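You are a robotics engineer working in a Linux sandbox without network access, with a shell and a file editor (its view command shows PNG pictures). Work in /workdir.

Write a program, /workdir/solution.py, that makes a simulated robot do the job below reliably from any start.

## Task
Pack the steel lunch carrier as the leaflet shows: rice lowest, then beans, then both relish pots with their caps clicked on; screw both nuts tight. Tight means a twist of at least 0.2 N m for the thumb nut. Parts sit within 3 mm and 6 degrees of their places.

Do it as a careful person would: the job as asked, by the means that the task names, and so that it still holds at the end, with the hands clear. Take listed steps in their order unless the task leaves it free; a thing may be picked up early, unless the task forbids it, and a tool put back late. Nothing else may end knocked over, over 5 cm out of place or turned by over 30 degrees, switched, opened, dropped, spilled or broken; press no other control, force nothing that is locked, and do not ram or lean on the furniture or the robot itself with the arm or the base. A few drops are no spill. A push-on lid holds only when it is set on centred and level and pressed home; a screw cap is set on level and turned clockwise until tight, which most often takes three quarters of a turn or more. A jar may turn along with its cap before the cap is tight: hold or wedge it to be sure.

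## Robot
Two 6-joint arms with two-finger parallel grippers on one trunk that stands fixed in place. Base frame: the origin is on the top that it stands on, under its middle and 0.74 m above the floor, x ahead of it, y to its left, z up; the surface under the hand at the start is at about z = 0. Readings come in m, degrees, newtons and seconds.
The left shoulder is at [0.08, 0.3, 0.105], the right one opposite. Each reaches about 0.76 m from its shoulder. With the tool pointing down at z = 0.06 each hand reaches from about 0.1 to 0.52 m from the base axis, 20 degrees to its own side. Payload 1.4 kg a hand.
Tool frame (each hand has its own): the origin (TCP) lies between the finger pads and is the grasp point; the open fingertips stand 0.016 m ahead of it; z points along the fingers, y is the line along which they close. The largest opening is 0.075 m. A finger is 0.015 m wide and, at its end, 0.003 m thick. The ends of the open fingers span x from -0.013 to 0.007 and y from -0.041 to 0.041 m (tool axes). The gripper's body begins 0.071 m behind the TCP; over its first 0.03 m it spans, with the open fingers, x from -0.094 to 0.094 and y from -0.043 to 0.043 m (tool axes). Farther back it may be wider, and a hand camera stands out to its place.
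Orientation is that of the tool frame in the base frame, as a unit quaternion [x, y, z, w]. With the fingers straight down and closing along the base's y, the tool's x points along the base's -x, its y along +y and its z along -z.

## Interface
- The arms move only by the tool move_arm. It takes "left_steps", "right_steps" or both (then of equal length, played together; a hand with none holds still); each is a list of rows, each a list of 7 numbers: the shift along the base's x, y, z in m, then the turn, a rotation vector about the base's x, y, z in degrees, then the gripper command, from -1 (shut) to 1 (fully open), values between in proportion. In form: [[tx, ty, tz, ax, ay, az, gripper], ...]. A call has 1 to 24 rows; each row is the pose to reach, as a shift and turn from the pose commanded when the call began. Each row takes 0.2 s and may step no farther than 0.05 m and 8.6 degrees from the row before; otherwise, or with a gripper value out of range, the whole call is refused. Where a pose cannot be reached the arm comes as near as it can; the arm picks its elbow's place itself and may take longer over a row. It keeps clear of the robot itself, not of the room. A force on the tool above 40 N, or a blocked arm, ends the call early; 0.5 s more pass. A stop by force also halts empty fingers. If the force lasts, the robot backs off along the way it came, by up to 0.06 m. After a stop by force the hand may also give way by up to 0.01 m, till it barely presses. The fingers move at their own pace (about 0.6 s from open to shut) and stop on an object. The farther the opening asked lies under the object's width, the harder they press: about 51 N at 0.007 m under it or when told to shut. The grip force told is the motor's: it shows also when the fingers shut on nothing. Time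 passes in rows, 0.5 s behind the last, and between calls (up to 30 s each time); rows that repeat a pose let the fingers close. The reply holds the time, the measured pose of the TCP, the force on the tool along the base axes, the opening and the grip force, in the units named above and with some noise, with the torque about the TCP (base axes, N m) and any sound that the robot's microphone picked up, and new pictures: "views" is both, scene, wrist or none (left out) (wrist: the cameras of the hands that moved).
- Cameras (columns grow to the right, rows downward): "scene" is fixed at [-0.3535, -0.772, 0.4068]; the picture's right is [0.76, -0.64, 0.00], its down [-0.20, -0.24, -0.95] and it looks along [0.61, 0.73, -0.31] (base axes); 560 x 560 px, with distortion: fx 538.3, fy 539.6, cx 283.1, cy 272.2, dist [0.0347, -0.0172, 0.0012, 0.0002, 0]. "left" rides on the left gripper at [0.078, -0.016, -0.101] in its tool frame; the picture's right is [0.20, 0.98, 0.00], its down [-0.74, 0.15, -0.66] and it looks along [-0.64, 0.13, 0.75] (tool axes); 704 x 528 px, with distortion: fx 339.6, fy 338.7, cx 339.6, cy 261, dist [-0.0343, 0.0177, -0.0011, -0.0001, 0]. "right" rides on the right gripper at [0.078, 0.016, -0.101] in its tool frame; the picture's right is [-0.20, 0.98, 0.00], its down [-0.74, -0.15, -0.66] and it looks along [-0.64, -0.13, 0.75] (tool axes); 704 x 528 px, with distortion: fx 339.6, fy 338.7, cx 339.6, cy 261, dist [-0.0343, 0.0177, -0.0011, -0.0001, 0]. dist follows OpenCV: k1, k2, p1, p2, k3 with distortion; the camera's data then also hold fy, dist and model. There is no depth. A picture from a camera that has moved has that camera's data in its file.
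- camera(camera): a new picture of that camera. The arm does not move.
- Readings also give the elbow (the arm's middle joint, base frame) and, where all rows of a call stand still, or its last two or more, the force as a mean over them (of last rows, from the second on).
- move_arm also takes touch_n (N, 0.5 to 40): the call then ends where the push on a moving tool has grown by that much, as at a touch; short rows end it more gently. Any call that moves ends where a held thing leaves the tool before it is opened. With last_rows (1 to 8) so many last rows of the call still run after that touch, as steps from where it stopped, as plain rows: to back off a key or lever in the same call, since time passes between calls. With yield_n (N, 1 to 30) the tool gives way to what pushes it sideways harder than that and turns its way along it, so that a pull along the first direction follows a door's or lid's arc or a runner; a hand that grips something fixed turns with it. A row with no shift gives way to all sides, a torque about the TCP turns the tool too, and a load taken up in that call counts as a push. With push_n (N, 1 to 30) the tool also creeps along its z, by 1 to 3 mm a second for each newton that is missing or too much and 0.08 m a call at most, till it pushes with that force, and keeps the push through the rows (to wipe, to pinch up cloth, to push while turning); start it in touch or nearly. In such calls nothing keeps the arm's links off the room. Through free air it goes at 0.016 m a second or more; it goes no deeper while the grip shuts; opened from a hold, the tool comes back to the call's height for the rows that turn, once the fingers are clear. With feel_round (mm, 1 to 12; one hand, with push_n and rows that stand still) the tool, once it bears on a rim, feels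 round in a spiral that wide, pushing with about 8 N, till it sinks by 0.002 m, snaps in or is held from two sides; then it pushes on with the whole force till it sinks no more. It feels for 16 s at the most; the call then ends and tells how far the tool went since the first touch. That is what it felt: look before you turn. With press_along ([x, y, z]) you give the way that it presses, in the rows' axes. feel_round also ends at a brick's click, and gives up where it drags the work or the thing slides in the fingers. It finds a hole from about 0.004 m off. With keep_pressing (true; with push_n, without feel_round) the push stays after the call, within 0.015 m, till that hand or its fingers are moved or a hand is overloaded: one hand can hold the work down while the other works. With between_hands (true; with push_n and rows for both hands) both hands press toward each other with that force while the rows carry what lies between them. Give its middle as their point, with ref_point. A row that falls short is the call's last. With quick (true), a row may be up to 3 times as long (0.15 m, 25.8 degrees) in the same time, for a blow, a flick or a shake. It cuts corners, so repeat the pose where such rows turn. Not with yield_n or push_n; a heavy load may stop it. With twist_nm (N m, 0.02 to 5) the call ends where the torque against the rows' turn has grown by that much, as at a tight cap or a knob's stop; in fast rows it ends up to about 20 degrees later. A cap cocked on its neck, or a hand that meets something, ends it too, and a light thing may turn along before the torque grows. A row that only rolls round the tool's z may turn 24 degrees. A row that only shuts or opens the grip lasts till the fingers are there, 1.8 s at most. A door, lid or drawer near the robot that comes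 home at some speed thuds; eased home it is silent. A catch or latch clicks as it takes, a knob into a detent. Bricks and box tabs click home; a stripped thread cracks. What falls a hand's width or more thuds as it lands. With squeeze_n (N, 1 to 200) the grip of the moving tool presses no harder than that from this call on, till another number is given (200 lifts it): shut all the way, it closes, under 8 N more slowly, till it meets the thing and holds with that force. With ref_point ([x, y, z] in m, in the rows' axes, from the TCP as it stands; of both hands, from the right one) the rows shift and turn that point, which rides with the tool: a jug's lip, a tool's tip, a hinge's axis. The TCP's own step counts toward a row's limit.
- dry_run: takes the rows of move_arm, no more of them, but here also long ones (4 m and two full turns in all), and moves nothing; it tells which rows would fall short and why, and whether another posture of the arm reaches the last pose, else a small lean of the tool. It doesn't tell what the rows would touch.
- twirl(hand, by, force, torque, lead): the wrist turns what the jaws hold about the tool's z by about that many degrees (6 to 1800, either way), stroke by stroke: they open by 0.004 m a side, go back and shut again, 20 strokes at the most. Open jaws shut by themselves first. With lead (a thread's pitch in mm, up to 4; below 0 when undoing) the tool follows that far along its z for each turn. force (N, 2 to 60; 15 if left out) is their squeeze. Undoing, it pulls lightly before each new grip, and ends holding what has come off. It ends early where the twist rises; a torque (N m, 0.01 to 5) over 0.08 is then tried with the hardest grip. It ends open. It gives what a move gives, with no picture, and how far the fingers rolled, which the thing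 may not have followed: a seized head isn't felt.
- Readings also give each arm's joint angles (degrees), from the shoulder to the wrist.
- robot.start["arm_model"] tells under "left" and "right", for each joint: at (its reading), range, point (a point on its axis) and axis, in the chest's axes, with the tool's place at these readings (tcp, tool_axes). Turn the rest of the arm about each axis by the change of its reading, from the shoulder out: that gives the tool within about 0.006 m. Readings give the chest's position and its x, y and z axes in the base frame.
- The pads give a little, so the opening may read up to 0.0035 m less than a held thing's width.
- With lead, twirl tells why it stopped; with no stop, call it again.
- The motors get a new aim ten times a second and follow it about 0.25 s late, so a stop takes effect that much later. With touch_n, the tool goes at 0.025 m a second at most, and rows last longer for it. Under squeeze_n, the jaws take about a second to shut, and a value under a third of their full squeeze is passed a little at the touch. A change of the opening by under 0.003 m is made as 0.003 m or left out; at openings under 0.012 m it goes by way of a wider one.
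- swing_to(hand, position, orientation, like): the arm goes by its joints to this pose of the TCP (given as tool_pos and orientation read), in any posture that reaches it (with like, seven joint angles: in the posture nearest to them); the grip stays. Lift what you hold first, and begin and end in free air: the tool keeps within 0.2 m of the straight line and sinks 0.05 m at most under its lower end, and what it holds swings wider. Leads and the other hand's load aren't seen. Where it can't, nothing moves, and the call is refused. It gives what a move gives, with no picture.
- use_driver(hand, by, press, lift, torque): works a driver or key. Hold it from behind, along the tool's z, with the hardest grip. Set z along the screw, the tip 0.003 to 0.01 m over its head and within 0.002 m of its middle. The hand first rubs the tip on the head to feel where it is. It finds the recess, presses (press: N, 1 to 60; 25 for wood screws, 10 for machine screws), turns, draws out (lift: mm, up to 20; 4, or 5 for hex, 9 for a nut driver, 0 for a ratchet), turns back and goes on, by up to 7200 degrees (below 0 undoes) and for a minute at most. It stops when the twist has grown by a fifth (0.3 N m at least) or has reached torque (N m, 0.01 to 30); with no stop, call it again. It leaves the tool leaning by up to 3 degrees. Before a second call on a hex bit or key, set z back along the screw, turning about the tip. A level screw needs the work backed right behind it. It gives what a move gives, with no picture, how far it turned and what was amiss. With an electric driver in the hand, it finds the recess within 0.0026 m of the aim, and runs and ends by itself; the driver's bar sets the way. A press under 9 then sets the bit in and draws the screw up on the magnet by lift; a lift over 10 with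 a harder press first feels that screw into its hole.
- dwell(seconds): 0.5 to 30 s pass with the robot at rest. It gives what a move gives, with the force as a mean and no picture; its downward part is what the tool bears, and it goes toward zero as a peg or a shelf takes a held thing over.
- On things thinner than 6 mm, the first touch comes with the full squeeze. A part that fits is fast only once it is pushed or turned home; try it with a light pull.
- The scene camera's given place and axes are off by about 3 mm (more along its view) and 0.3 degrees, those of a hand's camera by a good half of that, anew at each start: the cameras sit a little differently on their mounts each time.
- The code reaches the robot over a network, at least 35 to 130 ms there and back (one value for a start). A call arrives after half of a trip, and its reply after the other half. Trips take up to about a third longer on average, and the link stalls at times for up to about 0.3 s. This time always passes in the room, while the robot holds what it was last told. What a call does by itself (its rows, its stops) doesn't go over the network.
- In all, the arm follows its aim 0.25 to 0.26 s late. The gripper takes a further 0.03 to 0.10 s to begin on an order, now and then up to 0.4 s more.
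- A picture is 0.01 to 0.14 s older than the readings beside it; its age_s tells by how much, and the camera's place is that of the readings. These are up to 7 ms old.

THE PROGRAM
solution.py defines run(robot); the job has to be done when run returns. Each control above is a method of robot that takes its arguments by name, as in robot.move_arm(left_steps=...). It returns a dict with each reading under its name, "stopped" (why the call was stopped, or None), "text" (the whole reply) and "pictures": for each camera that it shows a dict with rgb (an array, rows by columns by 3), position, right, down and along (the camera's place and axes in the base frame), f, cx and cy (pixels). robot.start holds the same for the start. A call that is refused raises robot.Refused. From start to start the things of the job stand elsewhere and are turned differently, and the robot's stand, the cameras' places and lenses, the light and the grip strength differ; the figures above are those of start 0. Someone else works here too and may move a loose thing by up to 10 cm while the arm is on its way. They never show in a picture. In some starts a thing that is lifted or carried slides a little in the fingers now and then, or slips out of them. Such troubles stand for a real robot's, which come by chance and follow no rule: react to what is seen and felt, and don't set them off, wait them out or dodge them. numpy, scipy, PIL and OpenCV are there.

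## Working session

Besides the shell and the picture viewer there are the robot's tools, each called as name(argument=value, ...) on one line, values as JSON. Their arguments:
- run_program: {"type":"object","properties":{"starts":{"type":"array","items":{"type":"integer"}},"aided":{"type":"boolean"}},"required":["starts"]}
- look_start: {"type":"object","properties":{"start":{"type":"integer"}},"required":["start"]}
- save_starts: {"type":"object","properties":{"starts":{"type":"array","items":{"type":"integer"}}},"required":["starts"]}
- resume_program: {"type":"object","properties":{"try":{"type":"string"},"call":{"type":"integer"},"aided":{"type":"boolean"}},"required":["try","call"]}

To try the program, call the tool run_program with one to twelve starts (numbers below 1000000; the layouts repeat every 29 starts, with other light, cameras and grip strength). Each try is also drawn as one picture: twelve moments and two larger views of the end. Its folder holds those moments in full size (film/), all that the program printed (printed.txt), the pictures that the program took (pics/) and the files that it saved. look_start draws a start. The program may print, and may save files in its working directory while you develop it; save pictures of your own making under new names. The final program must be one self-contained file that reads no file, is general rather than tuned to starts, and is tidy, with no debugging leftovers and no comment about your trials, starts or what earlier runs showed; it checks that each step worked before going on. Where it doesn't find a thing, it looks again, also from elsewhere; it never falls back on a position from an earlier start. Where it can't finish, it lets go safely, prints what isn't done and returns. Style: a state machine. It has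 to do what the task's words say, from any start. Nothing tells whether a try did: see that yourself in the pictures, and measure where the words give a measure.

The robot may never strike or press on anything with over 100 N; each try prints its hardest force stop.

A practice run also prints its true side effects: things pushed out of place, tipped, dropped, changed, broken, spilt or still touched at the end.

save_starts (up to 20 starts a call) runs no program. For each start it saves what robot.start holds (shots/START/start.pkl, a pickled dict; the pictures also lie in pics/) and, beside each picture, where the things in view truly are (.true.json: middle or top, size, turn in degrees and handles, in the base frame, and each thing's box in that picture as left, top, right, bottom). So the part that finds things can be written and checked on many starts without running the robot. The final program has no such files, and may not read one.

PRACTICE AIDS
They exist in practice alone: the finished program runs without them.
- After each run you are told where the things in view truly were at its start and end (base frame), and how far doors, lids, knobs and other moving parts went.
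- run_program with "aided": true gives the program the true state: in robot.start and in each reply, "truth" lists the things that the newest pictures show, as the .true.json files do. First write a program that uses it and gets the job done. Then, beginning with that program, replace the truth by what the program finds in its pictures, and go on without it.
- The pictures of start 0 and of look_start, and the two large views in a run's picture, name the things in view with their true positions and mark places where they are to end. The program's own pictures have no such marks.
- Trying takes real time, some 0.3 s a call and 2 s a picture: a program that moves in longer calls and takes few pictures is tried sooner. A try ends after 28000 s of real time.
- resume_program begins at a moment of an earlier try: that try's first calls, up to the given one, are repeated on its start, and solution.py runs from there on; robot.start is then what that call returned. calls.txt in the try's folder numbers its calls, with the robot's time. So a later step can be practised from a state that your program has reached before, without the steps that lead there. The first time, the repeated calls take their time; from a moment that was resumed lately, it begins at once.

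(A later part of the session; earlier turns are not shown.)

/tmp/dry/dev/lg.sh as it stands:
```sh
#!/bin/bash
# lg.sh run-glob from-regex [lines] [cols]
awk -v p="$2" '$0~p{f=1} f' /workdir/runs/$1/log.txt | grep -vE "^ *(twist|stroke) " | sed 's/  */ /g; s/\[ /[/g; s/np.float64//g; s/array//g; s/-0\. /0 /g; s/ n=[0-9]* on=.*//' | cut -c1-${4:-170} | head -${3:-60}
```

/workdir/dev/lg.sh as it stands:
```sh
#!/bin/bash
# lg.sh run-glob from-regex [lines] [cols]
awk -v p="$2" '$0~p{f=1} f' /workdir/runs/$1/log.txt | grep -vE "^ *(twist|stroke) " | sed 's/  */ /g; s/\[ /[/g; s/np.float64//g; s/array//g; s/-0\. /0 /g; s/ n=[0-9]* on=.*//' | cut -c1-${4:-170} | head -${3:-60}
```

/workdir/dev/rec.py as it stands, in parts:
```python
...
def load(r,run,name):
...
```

```bash
cd /workdir/dev; ./lg.sh 043_start38 'forced' 200 | grep -E "TROUB|PLACED|ears|grasp|==|#|found|loose" | head -40; python3 - <<'EOF'
import pickle
f=open('/workdir/runs/043_start38/rec.pkl','rb'); seen=set()
try:
  while 1:
    r=pickle.load(f)[2]
    for t in r.get('truth',[]):
        if 'board' in t['name'] and t['name'] not in seen: seen.add(t['name']); print(t)
except EOFError: pass
EOF
```

```text
TROUBLE forced drop 57
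 ears [0.15, 0.0, 0.0, 0.0, 0.0, 0.0, 0.0, 0.0, 0.0]
 PLACED rice tin [0.12, 0.0, 0.0] [0. 0. 0. 0. 0. 0.] ('TRUE', ([-0.7, -1.9, 6. ]), 14, 0)
 ears [0.58, 0.06, 0.08, 0.09, 0.16, 0.89, 0.86, 0.87, 0.21]
 PLACED rice tin [0.5, 0.0, 0.52] [-0.73 1.32 0.21 1.36 -1.53 13.73] ('TRUE', ([-0.7, -1.9, 6. ]), 14, 0)
 ears [0.43, 0.11, 0.09, 0.21, 0.28, 0.19, 0.49, 0.71, 0.75]
 PLACED rice tin [0.52, 0.0, 0.43] [-1.15 -0.21 -0.46 -0.49 -0.27 13.96] ('TRUE', ([-0.7, -1.9, 6. ]), 14, 0)
 ears [0.41, 0.19, 0.22, 0.24, 0.21, 0.35, 0.97, 0.98, 0.97]
 PLACED rice tin [0.57, 0.0, 0.55] [-1.16 0.09 -0.56 -0.14 0.24 13.69] ('TRUE', ([-0.7, -1.9, 6. ]), 14, 0)
TROUBLE the rice tin does not sit in its place 70
 grasp rice tin 8.97 [244.83 -79.08 5.44] pitch 37.0 yaw -64.82
 loose 0.77 [-1.04 0.52 0.01 0.01 0. -0.03] [0.26 -0.13 -1.15 -0.5 0.15 0.01]
 ears [0.91, 0.14, 0.13, 0.24, 0.19, 0.11, 0.1, 0.09, 0.13]
 ears [0.71, 0.21, 0.12, 0.11, 0.14, 0.14, 0.15, 0.12, 0.13]
 PLACED rice tin [0.88, 0.76, 0.24] [-0.49 -0.83 0.2 0.26 0.15 -0.2 ] ('TRUE', ([0.3, -0.9, 6. ]), 0, 0)
== state s1 at call 109
===== lid of the rice tin
 grasp lid 8.99 [361.13 446.96 8. ] pitch 12.0 yaw 24.0
 loose 0.91 [-0.82 0.24 0. 0 0. -0.04] [0.21 -0.06 -0.21 -0.01 -0.03 -0.01]
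TROUBLE forced drop 124
 PLACED lid of the rice tin [1.1, 0.98, 0.98] [-0.4 0.24 0.05 -0.02 -0.19 0 ] ('TRUE', ([0.3, -0.9, 41. ]), -132, 0)
 PLACED lid of the rice tin [1.1, 0.98, 0.99] [-0.31 0.33 -0.08 -0.02 -0.22 0 ] ('TRUE', ([0.3, -0.9, 41. ]), -132, 0)
== state s2 at call 131
===== bean tin
 grasp bean tin 8.71 [204.36 186.49 7.95] pitch 28.0 yaw 12.23
 loose 0.77 [0.24 0.54 0. -0.01 0.01 -0.48] [-0.06 -0.13 -0.9 0.51 -0.7 0. ]
 ears [0.89, 0.04, 0.08, 0.09, 0.03, 0.08, 0.11, 0.07, 0.06]
 # 141 move_arm stopped in row 4 (left hand): the held thing left the tool; the commanded pose is now the measured one
TROUBLE the bean tin is not in the fingers 141
 found bean tin 1 8.0 [207.91 156.87 8.09] -1.49 0.7
 grasp bean tin 8.7 [207.91 156.87 8.09] pitch 28.0 yaw 10.51
 loose 0.76 [0.32 1.59 0. -0.01 0.01 -0.25] [-0.08 -0.4 -1.09 0.63 -0.69 -0.02]
 ears [0.86, 0.07, 0.05, 0.09, 0.02, 0.11, 0.1, 0.11, 0.09]
TROUBLE forced drop 168
 ears [0.59, 0.15, 0.08, 0.15, 0.09, 0.22, 0.2, 0.15, 0.18]
 PLACED bean tin [0.47, 0.0, 0.47] [-2.16 1.3 0.74 -3.3 2.91 -1.28] ('TRUE', ([0.3, -0.9, 54. ]), 0, 0)
 ears [0.47, 0.16, 0.12, 0.15, 0.15, 0.17, 0.24, 0.18, 0.13]
 PLACED bean tin [0.47, 0.0, 0.46] [-0.44 1.18 -0.68 -0.31 0.36 0.06] ('TRUE', ([0.3, -0.9, 54. ]), 0, 0)
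== state s3 at call 175
===== lid of the bean tin
{'name': 'large green board', 'centre': [0.275, 0.314, 0.004], 'size': [0.385, 0.31, 0.008], 'yaw': -90.0, 'tilt': 0, 'foot_top_z': [0.0, 0.008]}
{'name': 'small green board', 'centre': [0.245, -0.311, 0.019], 'size': [0.25, 0.24, 0.038], 'yaw': -90.0, 'tilt': 0, 'foot_top_z': [0.0, 0.038]}
```

```bash
cd /workdir/dev; ls; cat build.sh; wc -l src/*.py; grep -c '#D' src/*.py; cat x11.py; cat rec.py
```

```text
ba1.py
ba2.py
bar2.py
bar3.py
build.sh
calls.py
crop.py
cut.py
cut2.py
cut3.py
cut4.py
dq.py
dry.py
e_.py
ear1.py
ed.py
em.py
hull.py
jumps.py
kin.py
last.sh
lg.sh
lib0.py
mont.py
nut1.py
off.py
poses_006_start1.pkl
poses_006_start9.pkl
pot1.py
rec.py
reg.py
roomfit.py
roomfit2.py
sfm.py
shapefit.py
src
sum.sh
sv.py
t.py
t2.py
t_survey.py
v0.py
v1.py
v2.py
x1.py
x10.py
x11.py
x12.py
x13.py
x14.py
x2.py
x3.py
x4.py
x5.py
x6.py
x7.py
x8.py
x9.py
#!/bin/bash
# build.sh [dev files...]: solution.py from the sources, then any dev files
cd /workdir/dev; cat src/*.py "$@" > ../solution.py; python3 -m py_compile ../solution.py && wc -l ../solution.py
  196 src/a_geometry.py
  206 src/b_shapes.py
  255 src/c_vision.py
  291 src/d_arm.py
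   93 src/e_survey.py
  106 src/f_world.py
  119 src/g_grips.py
  193 src/h_hands.py
  464 src/i_packer.py
 1923 total
src/a_geometry.py:0
src/b_shapes.py:0
src/c_vision.py:0
src/d_arm.py:2
src/e_survey.py:1
src/f_world.py:0
src/g_grips.py:2
src/h_hands.py:10
src/i_packer.py:16
def run(robot):
    r=Rec(robot); W=Packer(r)
    W.run(W.survey_all)


# ---- dev recorder
import pickle, time, os, sys
np.set_printoptions(precision=2,suppress=True,linewidth=220)
D6=vec(1,1,1,1/DEG,1/DEG,1/DEG)
FH=open('log.txt','w')
def say(*a): print(*[round(float(x),2) if isinstance(x,(float,np.floating)) else x for x in a],file=FH,flush=True)
def strip(d):
    d=dict(d); d['pictures']={k:{a:b for a,b in p.items() if a!='rgb'} for k,p in d.get('pictures',{}).items()}; return d
class Rec:
    def __init__(s,robot):
        s.r=robot; s.start=robot.start; s.Refused=robot.Refused; s.n=0; s.f=open('rec.pkl','wb'); pickle.dump(('start',{},strip(robot.start)),s.f); s.t0=time.time(); s.truth={}; s.last=robot.start; s.note(robot.start)
    def note(s,d):
        if d.get('truth'): s.truth=d['truth']
    def __getattr__(s,name):
        if name.startswith('__'): raise AttributeError(name)
        def call(**kw):
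            s.n+=1
            d=getattr(s.r,name)(**kw); pickle.dump((name,kw,strip(d)),s.f); s.f.flush(); s.note(d); s.last=d
            extra={k:v for k,v in d.items() if k not in ('text','pictures','truth','time_s','stopped','taken') and 'joints allow' not in k and not k.startswith(('left_','right_','chest'))}
            if extra or d.get('stopped'): say('  #',s.n,name,d.get('stopped') or extra)
            return d
        return call
def cal(a): return a.side,a.chain.calibration[:6]/DEG,a.chain.calibration[6:9]
import copyreg, io
class _P(pickle.Pickler):
    def persistent_id(s,o):
        if isinstance(o,Rec): return 'robot'
        if isinstance(o,Part): return 'part:'+o.name
        if isinstance(o,np.ndarray) and o.ndim>=2 and o.shape[0]==528: return 'none'
        if isinstance(o,type) and o.__name__ in globals() and globals()[o.__name__] is o and o.__module__==Rec.__module__: return 'cls:'+o.__name__
def dump(obj,r,name):
    with open(f'state_{name}.pkl','wb') as f: _P(f).dump((obj,r.n))
    say('== state',name,'at call',r.n)
def load(r,run,name):
    import glob
    class U(pickle.Unpickler):
        def persistent_load(s,k):
            if k=='robot': return r
            if k=='none': return None
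            if k.startswith('cls:'): return globals()[k[4:]]
            return next((p for p in globals().values() if isinstance(p,Part) and p.name==k[5:]),None)
    obj,r.n=U(open(glob.glob(f'/workdir/runs/{run}*/state_{name}.pkl')[0],'rb')).load(); return obj
def drawn(v,things,name,sc=1.5):
    im=cv2.resize((255*np.clip(v.image[:,:,::-1]*.8,0,1)**.75).astype(np.uint8),None,fx=sc,fy=sc,interpolation=cv2.INTER_CUBIC)
    for t in things:
        P,off,n,w=v.measure(t.outline,t.pose,3)
        for u,o,ww in zip(v.project(P),off,w): cv2.circle(im,tuple(((u+.5)*sc*16-8).astype(int)),16,(0,255,0) if ww>.5 and abs(o)<.7 else (0,255,255) if ww>.3 and abs(o)<1.5 else (255,0,255),-1,cv2.LINE_AA,4)
    cv2.imwrite(name+'.jpg',im[::-1,::-1].copy(),[1,92])
def force(a): return vec(*a.reply[a.side+'_contact_force'])
def tru(r,name): return [(t['centre'],t['yaw'],t['tilt'],t['foot_top_z']) for t in r.truth if name in t['name']]
def checkpoint(W): dump(W,W.arm.robot,'s%d'%sum(s.done for s in W.steps)); say('clock',time.time()-W.robot.t0,'cpu',time.process_time(),'sim',W.robot.last.get('time_s'))
def chance(view,thing):
    def sup(T):
        _,o,_,w=view.measure(thing.outline,T,3); return (w*(abs(o)<1)).sum()/max(len(o),1),len(o)
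    a,n=sup(thing.pose); return 'n=%d on=%.2f off=%.2f'%(n,a,np.mean([sup(shifted(thing.pose,d))[0] for d in ((6,0,0),(-6,0,0),(0,6,0),(0,-6,0))]))
KEYS={'lid':'lid','relish pot':'relish pot','cap':'cap','thumb nut':'nut','carrying bar':'bar','spoon':'spoon','fork':'fork'}
def truth(W,thing):
    tr=W.arm.robot.truth; fr=[t for t in tr if 'frame' in t['name']]
    if fr: W.__dict__['_fr']=upright(vec(*fr[0]['centre'][:2],0)*1000,fr[0]['yaw'])@pose((0,-14.1,0))
    if '_fr' not in W.__dict__: return ''
    rel=place(inverse(W.frame.pose),thing.at); k=KEYS.get(thing.part.name,thing.part.name)
    c=[(place(inverse(W._fr),vec(*t['centre'][:2],t['foot_top_z'][0])*1000),t) for t in tr if t['name'].endswith(k) or k in t['name'] and k!='relish pot']
    if not c: return ''
    p,t=min(c,key=lambda x:norm(x[0]-rel)); return 'TRUE',p.round(1),round(wrap(t['yaw']-yaw_of(W._fr),thing.part.period or 360)),t['tilt']
def revive(r,run,name):
    W=load(r,run,name); W.robot=r; W.__dict__.setdefault('shift',np.zeros(3))
    for a in (W.left,W.right): a.__dict__.setdefault('heard',''); a.__dict__.setdefault('widths',(0,0))
    for t in W.things: t.outline=t.part.outline; t.__dict__.setdefault('pivot',np.eye(4))
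    W.__dict__.setdefault('idle_twists',[]); W.__dict__.setdefault('strays',[])
    F=W.frame.pose; G=tidy_pose(F[:3,3],F[:3,:3])
    for t in W.packed: T=G@np.linalg.inv(F)@t.pose; t.pose=tidy_pose(T[:3,3],T[:3,:3])
    new=leaflet(); old={b.name:b for b in W.steps}
    for a in new:
        if a.name in old: a.thing,a.done=old[a.name].thing,old[a.name].done
    W.steps=new; return W
```

```bash
cd /workdir/dev; cat src/i_packer.py
```

```text
# ---------------------------------------------------------------- the job

@dataclass(eq=False)
class Step:
    """One part to pack, at a spot on what an earlier step packed (or on the frame).

    It begins to fit in at the height entry above its spot, with the points given by tips,
    and is brought there at the height over. A step that tightens names the step that set its nut on.
    """

    name: str
    side: str
    part: Part
    spot: tuple
    entry: float = 0.0
    over: float = 0.0
    on: "Step" = None
    tips: tuple = ((0, 0, 0),)
    tightens: "Step" = None
    thing: Thing = None
    done: bool = False


def leaflet():
    """The steps in the leaflet's order. One nut alone would lever the bar up, so both are run down before either is tightened."""
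    def tin(part, level):
        z = PLATE_TOP + level * TIER
        return Step(part.name, "left", part, (0, 0, z), ROD_TOP - EAR_BOTTOM - z, ROD_TOP + 15 - z,
                    tips=[(side * ROD_X, 0, EAR_BOTTOM) for side in SIDES])

    def lid(step):
        return Step(f"lid of the {step.name}", "left", LID, (0, 0, LID_SEAT), 9, max(ROD_TOP + 15 - step.spot[2] - LID_SEAT, 30), step)

    rice, beans, relish = (tin(part, level) for level, part in enumerate(TINS))
    places = dict(zip(("left", "right"), SIDES))
    pots = [Step(f"{name} relish pot", "right", POT, (side * SEAT_X, 0, SEAT_TOP), 3, 55, relish) for name, side in places.items()]
    caps = [Step(f"cap of the {pot.name}", "right", CAP, (0, 0, CAP_SEAT), 7, 38, pot) for pot in pots]
    bar = Step(BAR.name, "right", BAR, (0, 0, BAR_SEAT), ROD_TOP - BAR_SEAT, 33, tips=[(side * ROD_X, 0, 0) for side in SIDES])
    nuts = [Step(f"{name} thumb nut", "right", NUT, (side * ROD_X, 0, THREAD_START), 7, 21) for name, side in places.items()]
    twists = [Step(f"{word} of the {nut.name}", "right", NUT, (*nut.spot[:2], NUT_SEAT), tightens=nut)
              for word in ("tightening", "second tightening") for nut in nuts[::-1]]
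    cutlery = [Step(part.name, "right", part, (side * SOCKET_X, SOCKET_Y, PLATE_TOP), SOCKET_TOP - PLATE_TOP, 70)
               for part, side in zip(CUTLERY, SIDES)]
    return [rice, lid(rice), beans, lid(beans), relish, *pots, *caps, lid(relish), bar, *nuts, *twists, *cutlery]


class Packer(Hands):
    """The state machine: each state does its part, checks it, and returns the next state."""

    RESTS = {"left": ((250, 290, 170), -10, 10), "right": ((240, -330, 195), -10, 15)}
    MOST_TROUBLES = 20
    SIDESTEPS = [(0, 0, 0)] * 2 + [rotation(Z * angle * DEG) @ X * 1.6 for angle in (0, 120, 240, 180, 300, 60)]
    NUT_GAP, NUDGE, HOLD_DOWN, TIGHT = 1.0, 4.0, 10.0, 0.35

    def __init__(self, robot):
        super().__init__(robot)
        self.robot, self.steps, self.step, self.arm = robot, leaflet(), None, self.right
        self.hand = self.origin = self.aside = self.spot = self.arc = None
        self.troubles, self.jams, self.failed, self.idle_twists = 0, 0, [], []

    def run(self, state):
        while state:
            say('>', state.__name__, self.robot.n)  #D
            try:
                state = state()
            except (Trouble, self.robot.Refused) as trouble:
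                state = self.recover(trouble, state)

    def recover(self, trouble, state):
        """The state that mends a trouble."""
        print(f"{self.step.name if self.step else 'survey'}: {trouble}")
        say('TROUBLE', trouble, self.robot.n)  #D
        self.troubles += 1
        if state in (self.give_up, self.finish):
            return self.finish if state == self.give_up else self.report
        if self.troubles > self.MOST_TROUBLES or state == self.look_round:
            return self.give_up
        if state == self.seek:
            return self.look_round
        if state == self.seek_carrier and not isinstance(trouble, Lost):
            return self.carry if self.arm.load else self.start_over
        if self.step is None:
            return self.survey_all
        mends = {Lost: self.seek, Strayed: self.seek_stray, CarrierLost: self.seek_carrier, Stuck: self.back_off}
        if type(trouble) in mends:
            return mends[type(trouble)]
        if state in (self.pick, self.grasp_nut) and not self.arm.load:
            self.failed.append(self.step.thing.pose @ self.hand)
        return self.start_over

    # ---- helpers

    @property
    def base(self):
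        return self.step.on.thing if self.step.on else self.frame

    @property
    def seat(self):
        """The pose at which the step's thing is to end."""
        return self.base.pose @ self.spot

    def goal(self, height=0.0):
        """The hand's pose with the load this high above its seat; after a jam, a little to one side."""
        sidestep = self.SIDESTEPS[self.jams % len(self.SIDESTEPS)]
        return shifted(self.seat, Z * height + sidestep) @ inverse(self.arm.hold)

    def misses(self, height):
        return self.arm.miss(self.goal(height), place(self.arm.hold, self.step.tips))

    def near_seat(self, *but):
        """The obstacles round the step's seat."""
        return self.obstacles(*but, {CAP: self.base, NUT: self.frame}.get(self.step.part))

    def at_seat(self, thing, within=12):
        return norm((thing.at - self.seat[:3, 3])[:2]) < within

    def sits(self, thing):
        error = between(self.seat, thing.pose)
        return self.at_seat(thing, 3) and error[2] < (1.5 if thing.part is NUT else 3) and norm(error[3:]) < 6 * DEG

    def rest(self, arm):
        self.go(arm, arm.leaned(hand_pose(*self.RESTS[arm.side])))

    def see_packed(self):
        """Whether the step's thing shows at or just above its seat."""
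        thing, fits = self.step.thing, []
        last = thing.pose
        thing.pose, thing.outline = self.seat, thing.part.outline
        view = self.see_carrier(self.arm, self.base)
        seated, astray = (leeway(0.7, 1, 1, 3), leeway(1, 4, 4, 4)) if thing.part in (NUT, *CUTLERY) else (leeway(1.5, 1, 1, 0.3), leeway(4, 4, 4, 4))
        for height, spread, bonus in ((0, seated, 0.12), (0, astray, 0), (6, astray, 0)):
            thing.expect(raised(self.seat, height), spread)
            quality = fit_alone(view, thing, self.NEARING[1:])
            fits.append(((quality + bonus) * (bonus > 0 or thing.at[2] > self.seat[2, 3] - 1.5), thing.pose))
        quality, thing.pose = max(fits, key=lambda option: option[0])
        if thing.part in TINS:
            thing.pose = by_its_ears(view, thing.pose)
        say('  PLACED', self.step.name, [round(float(q), 2) for q, _ in fits], between(self.seat, thing.pose) * D6, truth(self, thing)); drawn(view, [thing], f'q{self.robot.n}')  #D
        if quality < 0.4:
            thing.pose = last
        return quality >= 0.4

    # ---- states: the survey and the choice of a step

    def survey_all(self):
        self.forget(self.troubles)
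        self.survey_board()
        self.survey_frame(self.left)
        self.rest(self.left)
        self.go(self.right, self.right.leaned(hand_pose((380, -290, 190), 0, 15)))
        self.survey_tray()
        self.survey_frame(self.right)
        return self.next_step

    def next_step(self):
        checkpoint(self)  #D
        step = next((step for step in self.steps if not step.done), None)
        if step is None:
            return self.finish
        say('=====', step.name)  #D
        self.step, self.spot = step, pose(step.spot)
        self.troubles, self.jams, self.failed = 0, 0, []
        if step.tightens:
            step.thing = step.tightens.thing
        return self.start_over

    def start_over(self):
        """Get the step's arm ready with an empty hand, and the other one out of its way."""
        arm = getattr(self, self.step.side)
        if arm is not self.arm:
            self.rest(self.arm)
        self.arm = arm
        if arm.load:
            return self.release if self.at_seat(arm.load) and self.misses(0)[:, 2].mean() < 4 else self.put_back
        return self.grasp_nut if self.step.part is NUT and self.step.thing in self.packed else self.choose

    # ---- states: taking a thing

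    def choose(self):
        """Choose the thing and the grip; a thing that cannot be gripped well where it stands is moved first."""
        step, arm = self.step, self.arm
        things = [step.thing] if step.thing else [t for t in self.things if t.part is step.part and t not in self.packed]
        hands = suited_hands(arm, step.part, self.seat, self.near_seat(*things), (0, min(step.entry + 15, step.over)))
        nearest_first = sorted(things, key=lambda thing: norm(thing.at - arm.chain.foot))
        ways = [(things, hands)] + [([thing], spare_hands(step.part)) for thing in nearest_first if hands and step.part not in CUTLERY]
        for least, (choice, poses) in itertools.product((2.5, -2), ways):
            grasp = first_grasp(arm, choice, poses, self.obstacles, self.failed, least)
            if grasp:
                self.aside = None if poses is hands else self.free_spot(arm, grasp[0], (grasp[1], hands[0]))
                step.thing, self.hand = grasp
                return self.pick
        self.failed.clear()
        raise Trouble(f"the {step.name} cannot be gripped")

    def pick(self):
        """Take the thing and lift it. One picture cannot tell well how a small round part has slid, so that is gripped anew."""
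        arm, thing, grip = self.arm, self.step.thing, GRIPS[self.step.part]
        arm.opening = grip.opening
        self.go(arm, arm.eased(raised(thing.pose @ self.hand, 30)))
        self.see_loose(arm, thing)
        self.take(arm, thing, self.hand)
        gripped = arm.hold
        if self.at_seat(thing):
            self.lift(arm, raised(arm.pose, max(self.seat[2, 3] + self.step.entry + 12 - thing.at[2], 10)))
        else:
            self.origin = thing.pose
            self.lift(arm, drawn_up(arm, thing.part, arm.pose @ arm.hold, inverse(arm.hold), grip.lift))
        slide = between(gripped, arm.hold)
        if thing.part in (POT, CAP, NUT) and self.troubles < 2 and (norm(slide[:3]) > 1.8 or norm(slide[3:]) > 2.5 * DEG):
            raise Trouble(f"the {thing.part.name} has slid in the fingers")
        return self.carry if self.aside is None else self.put_aside

    def put_aside(self):
        self.stand(self.arm, self.aside, self.hand)
        return self.choose

    def put_back(self):
        """Stand the load where it was taken, to grip it anew."""
        arm = self.arm
        if self.at_seat(arm.load):
            self.rise()
        rating, spot = turns(arm, arm.load.part, self.origin, self.hand, self.obstacles(arm.load))[0]
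        self.stand(arm, spot if rating > 0 or arm.load.part in CUTLERY else self.free_spot(arm, arm.load, [self.hand]), self.hand)
        return self.choose

    # ---- states: setting it in

    def carry(self):
        """Bring the load over its seat, turned the way that suits the arm best."""
        step, arm = self.step, self.arm
        seat, hand, obstacles = self.base.pose @ pose(step.spot), inverse(arm.hold), self.near_seat(step.thing)
        if step.part is NUT:
            self.arc = widest_arc(arm, seat[:3, 3] + Z * (NUT_SEAT - THREAD_START), hand, obstacles)
            rating, seat = 0, upright(seat[:3, 3], self.arc[0])
        else:
            rating, seat = turns(arm, step.part, seat, hand, obstacles, (0, min(step.entry + 15, step.over)))[0]
        say('  carry', rating)  #D
        if rating < -3:
            raise Trouble(f"the {step.name} has slid in the fingers")
        self.spot = inverse(self.base.pose) @ seat
        self.go(arm, arm.leaned(self.goal(step.over)))
        self.see_carrier(arm, self.base)
        return self.line_up

    def line_up(self):
        """Take a second look where that shows more, and settle just above where the load fits in."""
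        step, arm = self.step, self.arm
        if step.part is BAR:
            above = self.goal(step.over)
            arm.move(above, arm.leaned(shifted(above, 22 * above[:3, 1] * -np.sign(arm.chain.mount[1, 3]) + 20 * np.cross(Z, above[:3, 1]))), step=15)
            self.see_carrier(arm, self.base)
            arm.move(self.goal(step.over - 3), step=12)
        elif step.part in (*TINS, LID):
            arm.move(self.goal(step.entry + 12), step=15)
            self.see_carrier(arm, self.base)
        arm.move(self.goal(step.entry + 4), step=12)
        arm.settle(self.goal(step.entry + 4), 0.6, place(arm.hold, step.tips), 8)
        say('  set', self.misses(step.entry + 4).ravel())  #D
        if norm(self.misses(step.entry + 4)).max() > 3.5:
            raise Stuck(f"something is in the way of the {step.name}")
        return self.lower

    def lower(self):
        """Let the load down and press it lightly home; the arm's lag tells where it stands on something."""
        step, arm = self.step, self.arm
        arm.heard = ""
        for number, height in enumerate(np.arange(step.entry - 12, 4, -16)):
            arm.move(self.goal(height), step=6 if number else 3, touching=True)
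            say('  down', height, self.misses(height).ravel(), force(arm))  #D
            if self.misses(height)[:, 2].mean() > 6:
                raise Stuck(f"the {step.name} does not go in")
        arm.move(self.goal(-2), step=3, touching=True)
        for push in (4, 8):
            if self.misses(0)[:, 2].mean() > 2:
                say('  push', self.misses(0).ravel(), force(arm))  #D
                arm.press(-Z * push, place(arm.hold, Z * 8))
        say('  down 0', self.misses(0).ravel(), force(arm))  #D
        if self.misses(0)[:, 2].mean() > 3.5:
            raise Stuck(f"the {step.name} does not go home")
        return {CAP: self.press_cap, NUT: self.run_nut_down}.get(step.part, self.release)

    def rise(self):
        """Draw the load straight up out of its seat."""
        arm = self.arm
        arm.force = Z * GRIPS[self.step.part].weight
        depth = self.step.entry - self.misses(0)[:, 2].mean()
        if depth > -5:
            arm.move(raised(arm.pose, max(depth + 2, 0)), arm.leaned(raised(arm.pose, depth + 10), 1), step=8, touching=True)

    def back_off(self):
        self.rise()
        self.jams += 1
        return {2: self.seek_carrier, 0: self.put_back}.get(self.jams % len(self.SIDESTEPS), self.carry)

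    def press_cap(self):
        """Press the cap harder and harder until it snaps on."""
        arm = self.arm
        arm.grip(0, squeeze_n=45)
        for push in range(12, 40, 3):
            pressed = arm.press(-Z * push, place(arm.hold, Z * 8))
            say('  press', push, self.misses(0).ravel(), force(arm), arm.width)  #D
            if "snap" in arm.heard or not pressed:
                break
        arm.relax()
        return self.release

    def release(self):
        self.let_go(self.arm)
        if self.step.part in (POT, CAP):
            self.arm.move(self.arm.leaned(raised(self.arm.pose, self.step.over - 20), 1), step=15)
        return self.inspect

    def inspect(self):
        """See that the thing sits in its seat; one that does not is taken up again."""
        step, arm, thing = self.step, self.arm, self.step.thing
        shows = self.see_packed()
        if not (shows and self.sits(thing)):
            self.go(arm, arm.leaned(turned_about(thing.at, Z * 25 * DEG * np.sign(arm.q[5] * arm.chain.axes[0, 2])) @ raised(arm.pose, 15)))
            if not (self.see_packed() or shows):
                raise Lost(f"the {step.part.name} does not show in its place")
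        if step.part is NUT and thing not in self.packed:
            self.packed.append(thing)
        if step.part is CAP and "snap" not in arm.heard:
            raise Trouble(f"the {step.name} has not clicked")
        if step.part is not CAP and not self.sits(thing):
            raise Trouble(f"the {step.part.name} does not sit in its place")
        play = (thing.at - self.seat[:3, 3]) * vec(1, 1, 0) * (step.part in (LID, POT))
        thing.pose = shifted(self.base.pose @ pose(self.spot[:3, 3]), play)
        if thing not in self.packed:
            self.packed.append(thing)
        step.done = True
        return self.next_step

    # ---- states: the nuts

    def grasp_nut(self):
        """Grip a nut that is on its rod, at the beginning of a stroke."""
        arm, nut = self.arm, self.step.thing
        self.hand = GRIPS[NUT].hands()[len(self.failed) % len(GRIPS[NUT].pitches)]
        self.arc = widest_arc(arm, place(self.frame.pose, (*self.step.spot[:2], NUT_SEAT)), self.hand, self.near_seat(nut))
        arm.opening = GRIPS[NUT].opening
        self.go(arm, arm.leaned(raised(upright(nut.at, self.arc[0]) @ self.hand, 25)))
        view = self.see_carrier(arm, self.frame)
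        nut.expect(upright(nut.at, self.arc[0]), leeway(1, 0.5, 0.05, 0.05))
        quality = fit_alone(view, nut, self.NEARING[2:])
        say('  nut', quality, between(nut.expected, nut.pose) * D6, self.arc)  #D
        if quality < 0.8 * NUT.least:
            raise CarrierLost("the nut does not show on its rod")
        self.take(arm, nut, self.hand)
        return self.tighten_nut if self.step.tightens else self.run_nut_down

    def stroke(self, axis, first, last, pace, **options):
        """Swing the hand round a nut's axis, by pace degrees a row; tells whether it ran without a stop by twist."""
        yaws = np.linspace(first, last, int(np.ceil(abs(last - first) / pace)) + 1)[1:]
        hands = [upright(axis, yaw) @ inverse(self.arm.hold) for yaw in (*yaws, last)]
        ran = self.arm.move(*hands, touching=not self.arm.opening, **options)
        if not ran and "torque" not in (self.arm.reply["stopped"] or ""):
            raise Trouble("the hand was stopped while it turned the nut")
        return ran

    def grip_anew(self, axis, yaw, squeeze):
        self.arm.grip(GRIPS[NUT].opening)
        self.stroke(axis, yaw, self.arc[0], 5.5)
        self.arm.grip(0, squeeze_n=squeeze)

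    def run_nut_down(self):
        """Press the nut into its thread, and turn it down to just above the bar; two stops in one stroke mean that it is there."""
        arm, (first, last) = self.arm, self.arc
        start = min(self.step.thing.at[2] - self.frame.at[2], THREAD_START)
        axis = np.r_[(arm.pose @ arm.hold)[:2, 3], self.frame.at[2] + start]
        degrees = max(start - NUT_SEAT - self.NUT_GAP, 0.1) / THREAD_LEAD * 360
        count = int(np.ceil(degrees / (first - last)))
        last = first - degrees / count
        say('  run down', self.arc, start, count)  #D
        self.spot = pose((*self.step.spot[:2], NUT_SEAT + self.NUT_GAP))
        for number in range(count):
            if number:
                self.grip_anew(axis, last, GRIPS[NUT].squeeze)
            arm.force = -Z * 3 * (number < 2)
            ran = self.stroke(axis, first, last, 5.5, twist_nm=0.2)
            if not ran:
                reached = last + np.clip(wrap(yaw_of(arm.pose @ arm.hold) - last), 5, first - last)
                ran = self.stroke(axis, reached, last, 3, twist_nm=0.2)
            say('   stroke', number, between(upright(axis, last), arm.pose @ arm.hold) * D6, arm.twist, arm.width) if number % 5 == 0 or not ran else 0  #D
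            if not ran:
                break
            self.idle_twists.append(arm.twist)
            if arm.force.any():
                arm.relax()
            axis[2] -= THREAD_LEAD * (first - last) / 360
        return self.release

    def tighten_nut(self):
        """Turn the nut by small steps until it bears the twist beyond the arm's own friction; a push keeps the carrier from turning along."""
        arm, (first, last) = self.arm, self.arc
        axis = np.r_[(arm.pose @ arm.hold)[:2, 3], self.step.thing.at[2]]
        friction = np.clip(np.median(self.idle_twists or [0]), 0.04, 0.2)
        yaws = np.arange(first, last - 1, -self.NUDGE)
        arm.grip(0, squeeze_n=200)
        for _ in range(int(4 * 360 / (first - last))):
            arm.press(-Z * self.HOLD_DOWN, place(arm.hold, Z * 8))
            for yaw, onward in zip(yaws, yaws[1:]):
                axis[2] = max(axis[2] - THREAD_LEAD * self.NUDGE / 360, self.seat[2, 3])
                ran = self.stroke(axis, yaw, onward, 3, twist_nm=self.TIGHT + 0.1)
                say('   twist', _, yaw, ran, between(upright(axis, onward), arm.pose @ arm.hold) * D6, arm.twist, force(arm))  #D
                if not ran or arm.twist - friction > self.TIGHT:
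                    return self.release
            arm.relax()
            self.grip_anew(axis, yaws[-1], 200)
        raise Trouble("the nut does not get tight")

    # ---- states: mending and ending

    def seek(self):
        """The step's thing was moved or has left the fingers; near its seat it may have fallen into it."""
        arm, thing = self.arm, self.step.thing
        thing.outline = thing.part.outline
        if arm.load:
            thing.pose, arm.load, arm.force = arm.pose @ arm.hold, None, np.zeros(3)
            arm.grip(GRIPS[thing.part].opening)
            arm.move(arm.leaned(raised(arm.pose, 25), 1), step=10)
        side = np.sign(arm.chain.foot[1])
        viewpoints = (self.goal(self.step.over + 15), hand_pose(self.frame.at + vec(0, side * 140, 205), -side * 75, 10))
        for viewpoint in viewpoints if self.at_seat(thing, 60) else ():
            self.go(arm, arm.leaned(viewpoint))
            if self.see_packed():
                return self.inspect
        return self.look_round

    def look_round(self):
        self.find(self.arm, self.step.thing)
        return self.start_over

    def seek_stray(self):
        self.find(self.arm, self.strays[-1])
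        return self.start_over

    def seek_carrier(self):
        self.find_carrier(self.arm)
        if self.arm.load:
            return self.carry
        if self.step.thing and self.step.thing not in self.packed:
            self.step.thing.pose = self.seat
        return self.start_over

    def give_up(self):
        """Set down what is in the hand."""
        if self.arm.load:
            if self.step.thing in self.packed or self.at_seat(self.arm.load) and self.misses(0)[:, 2].mean() < self.step.entry:
                self.let_go(self.arm)
            else:
                self.put_back()
        return self.finish

    def finish(self):
        self.rest(self.arm)
        return self.report

    def report(self):
        missing = [step.name for step in self.steps if not step.done]
        print("Not done: " + ", ".join(missing) if missing else "The lunch carrier is packed.")
        say('END', missing)  #D
```

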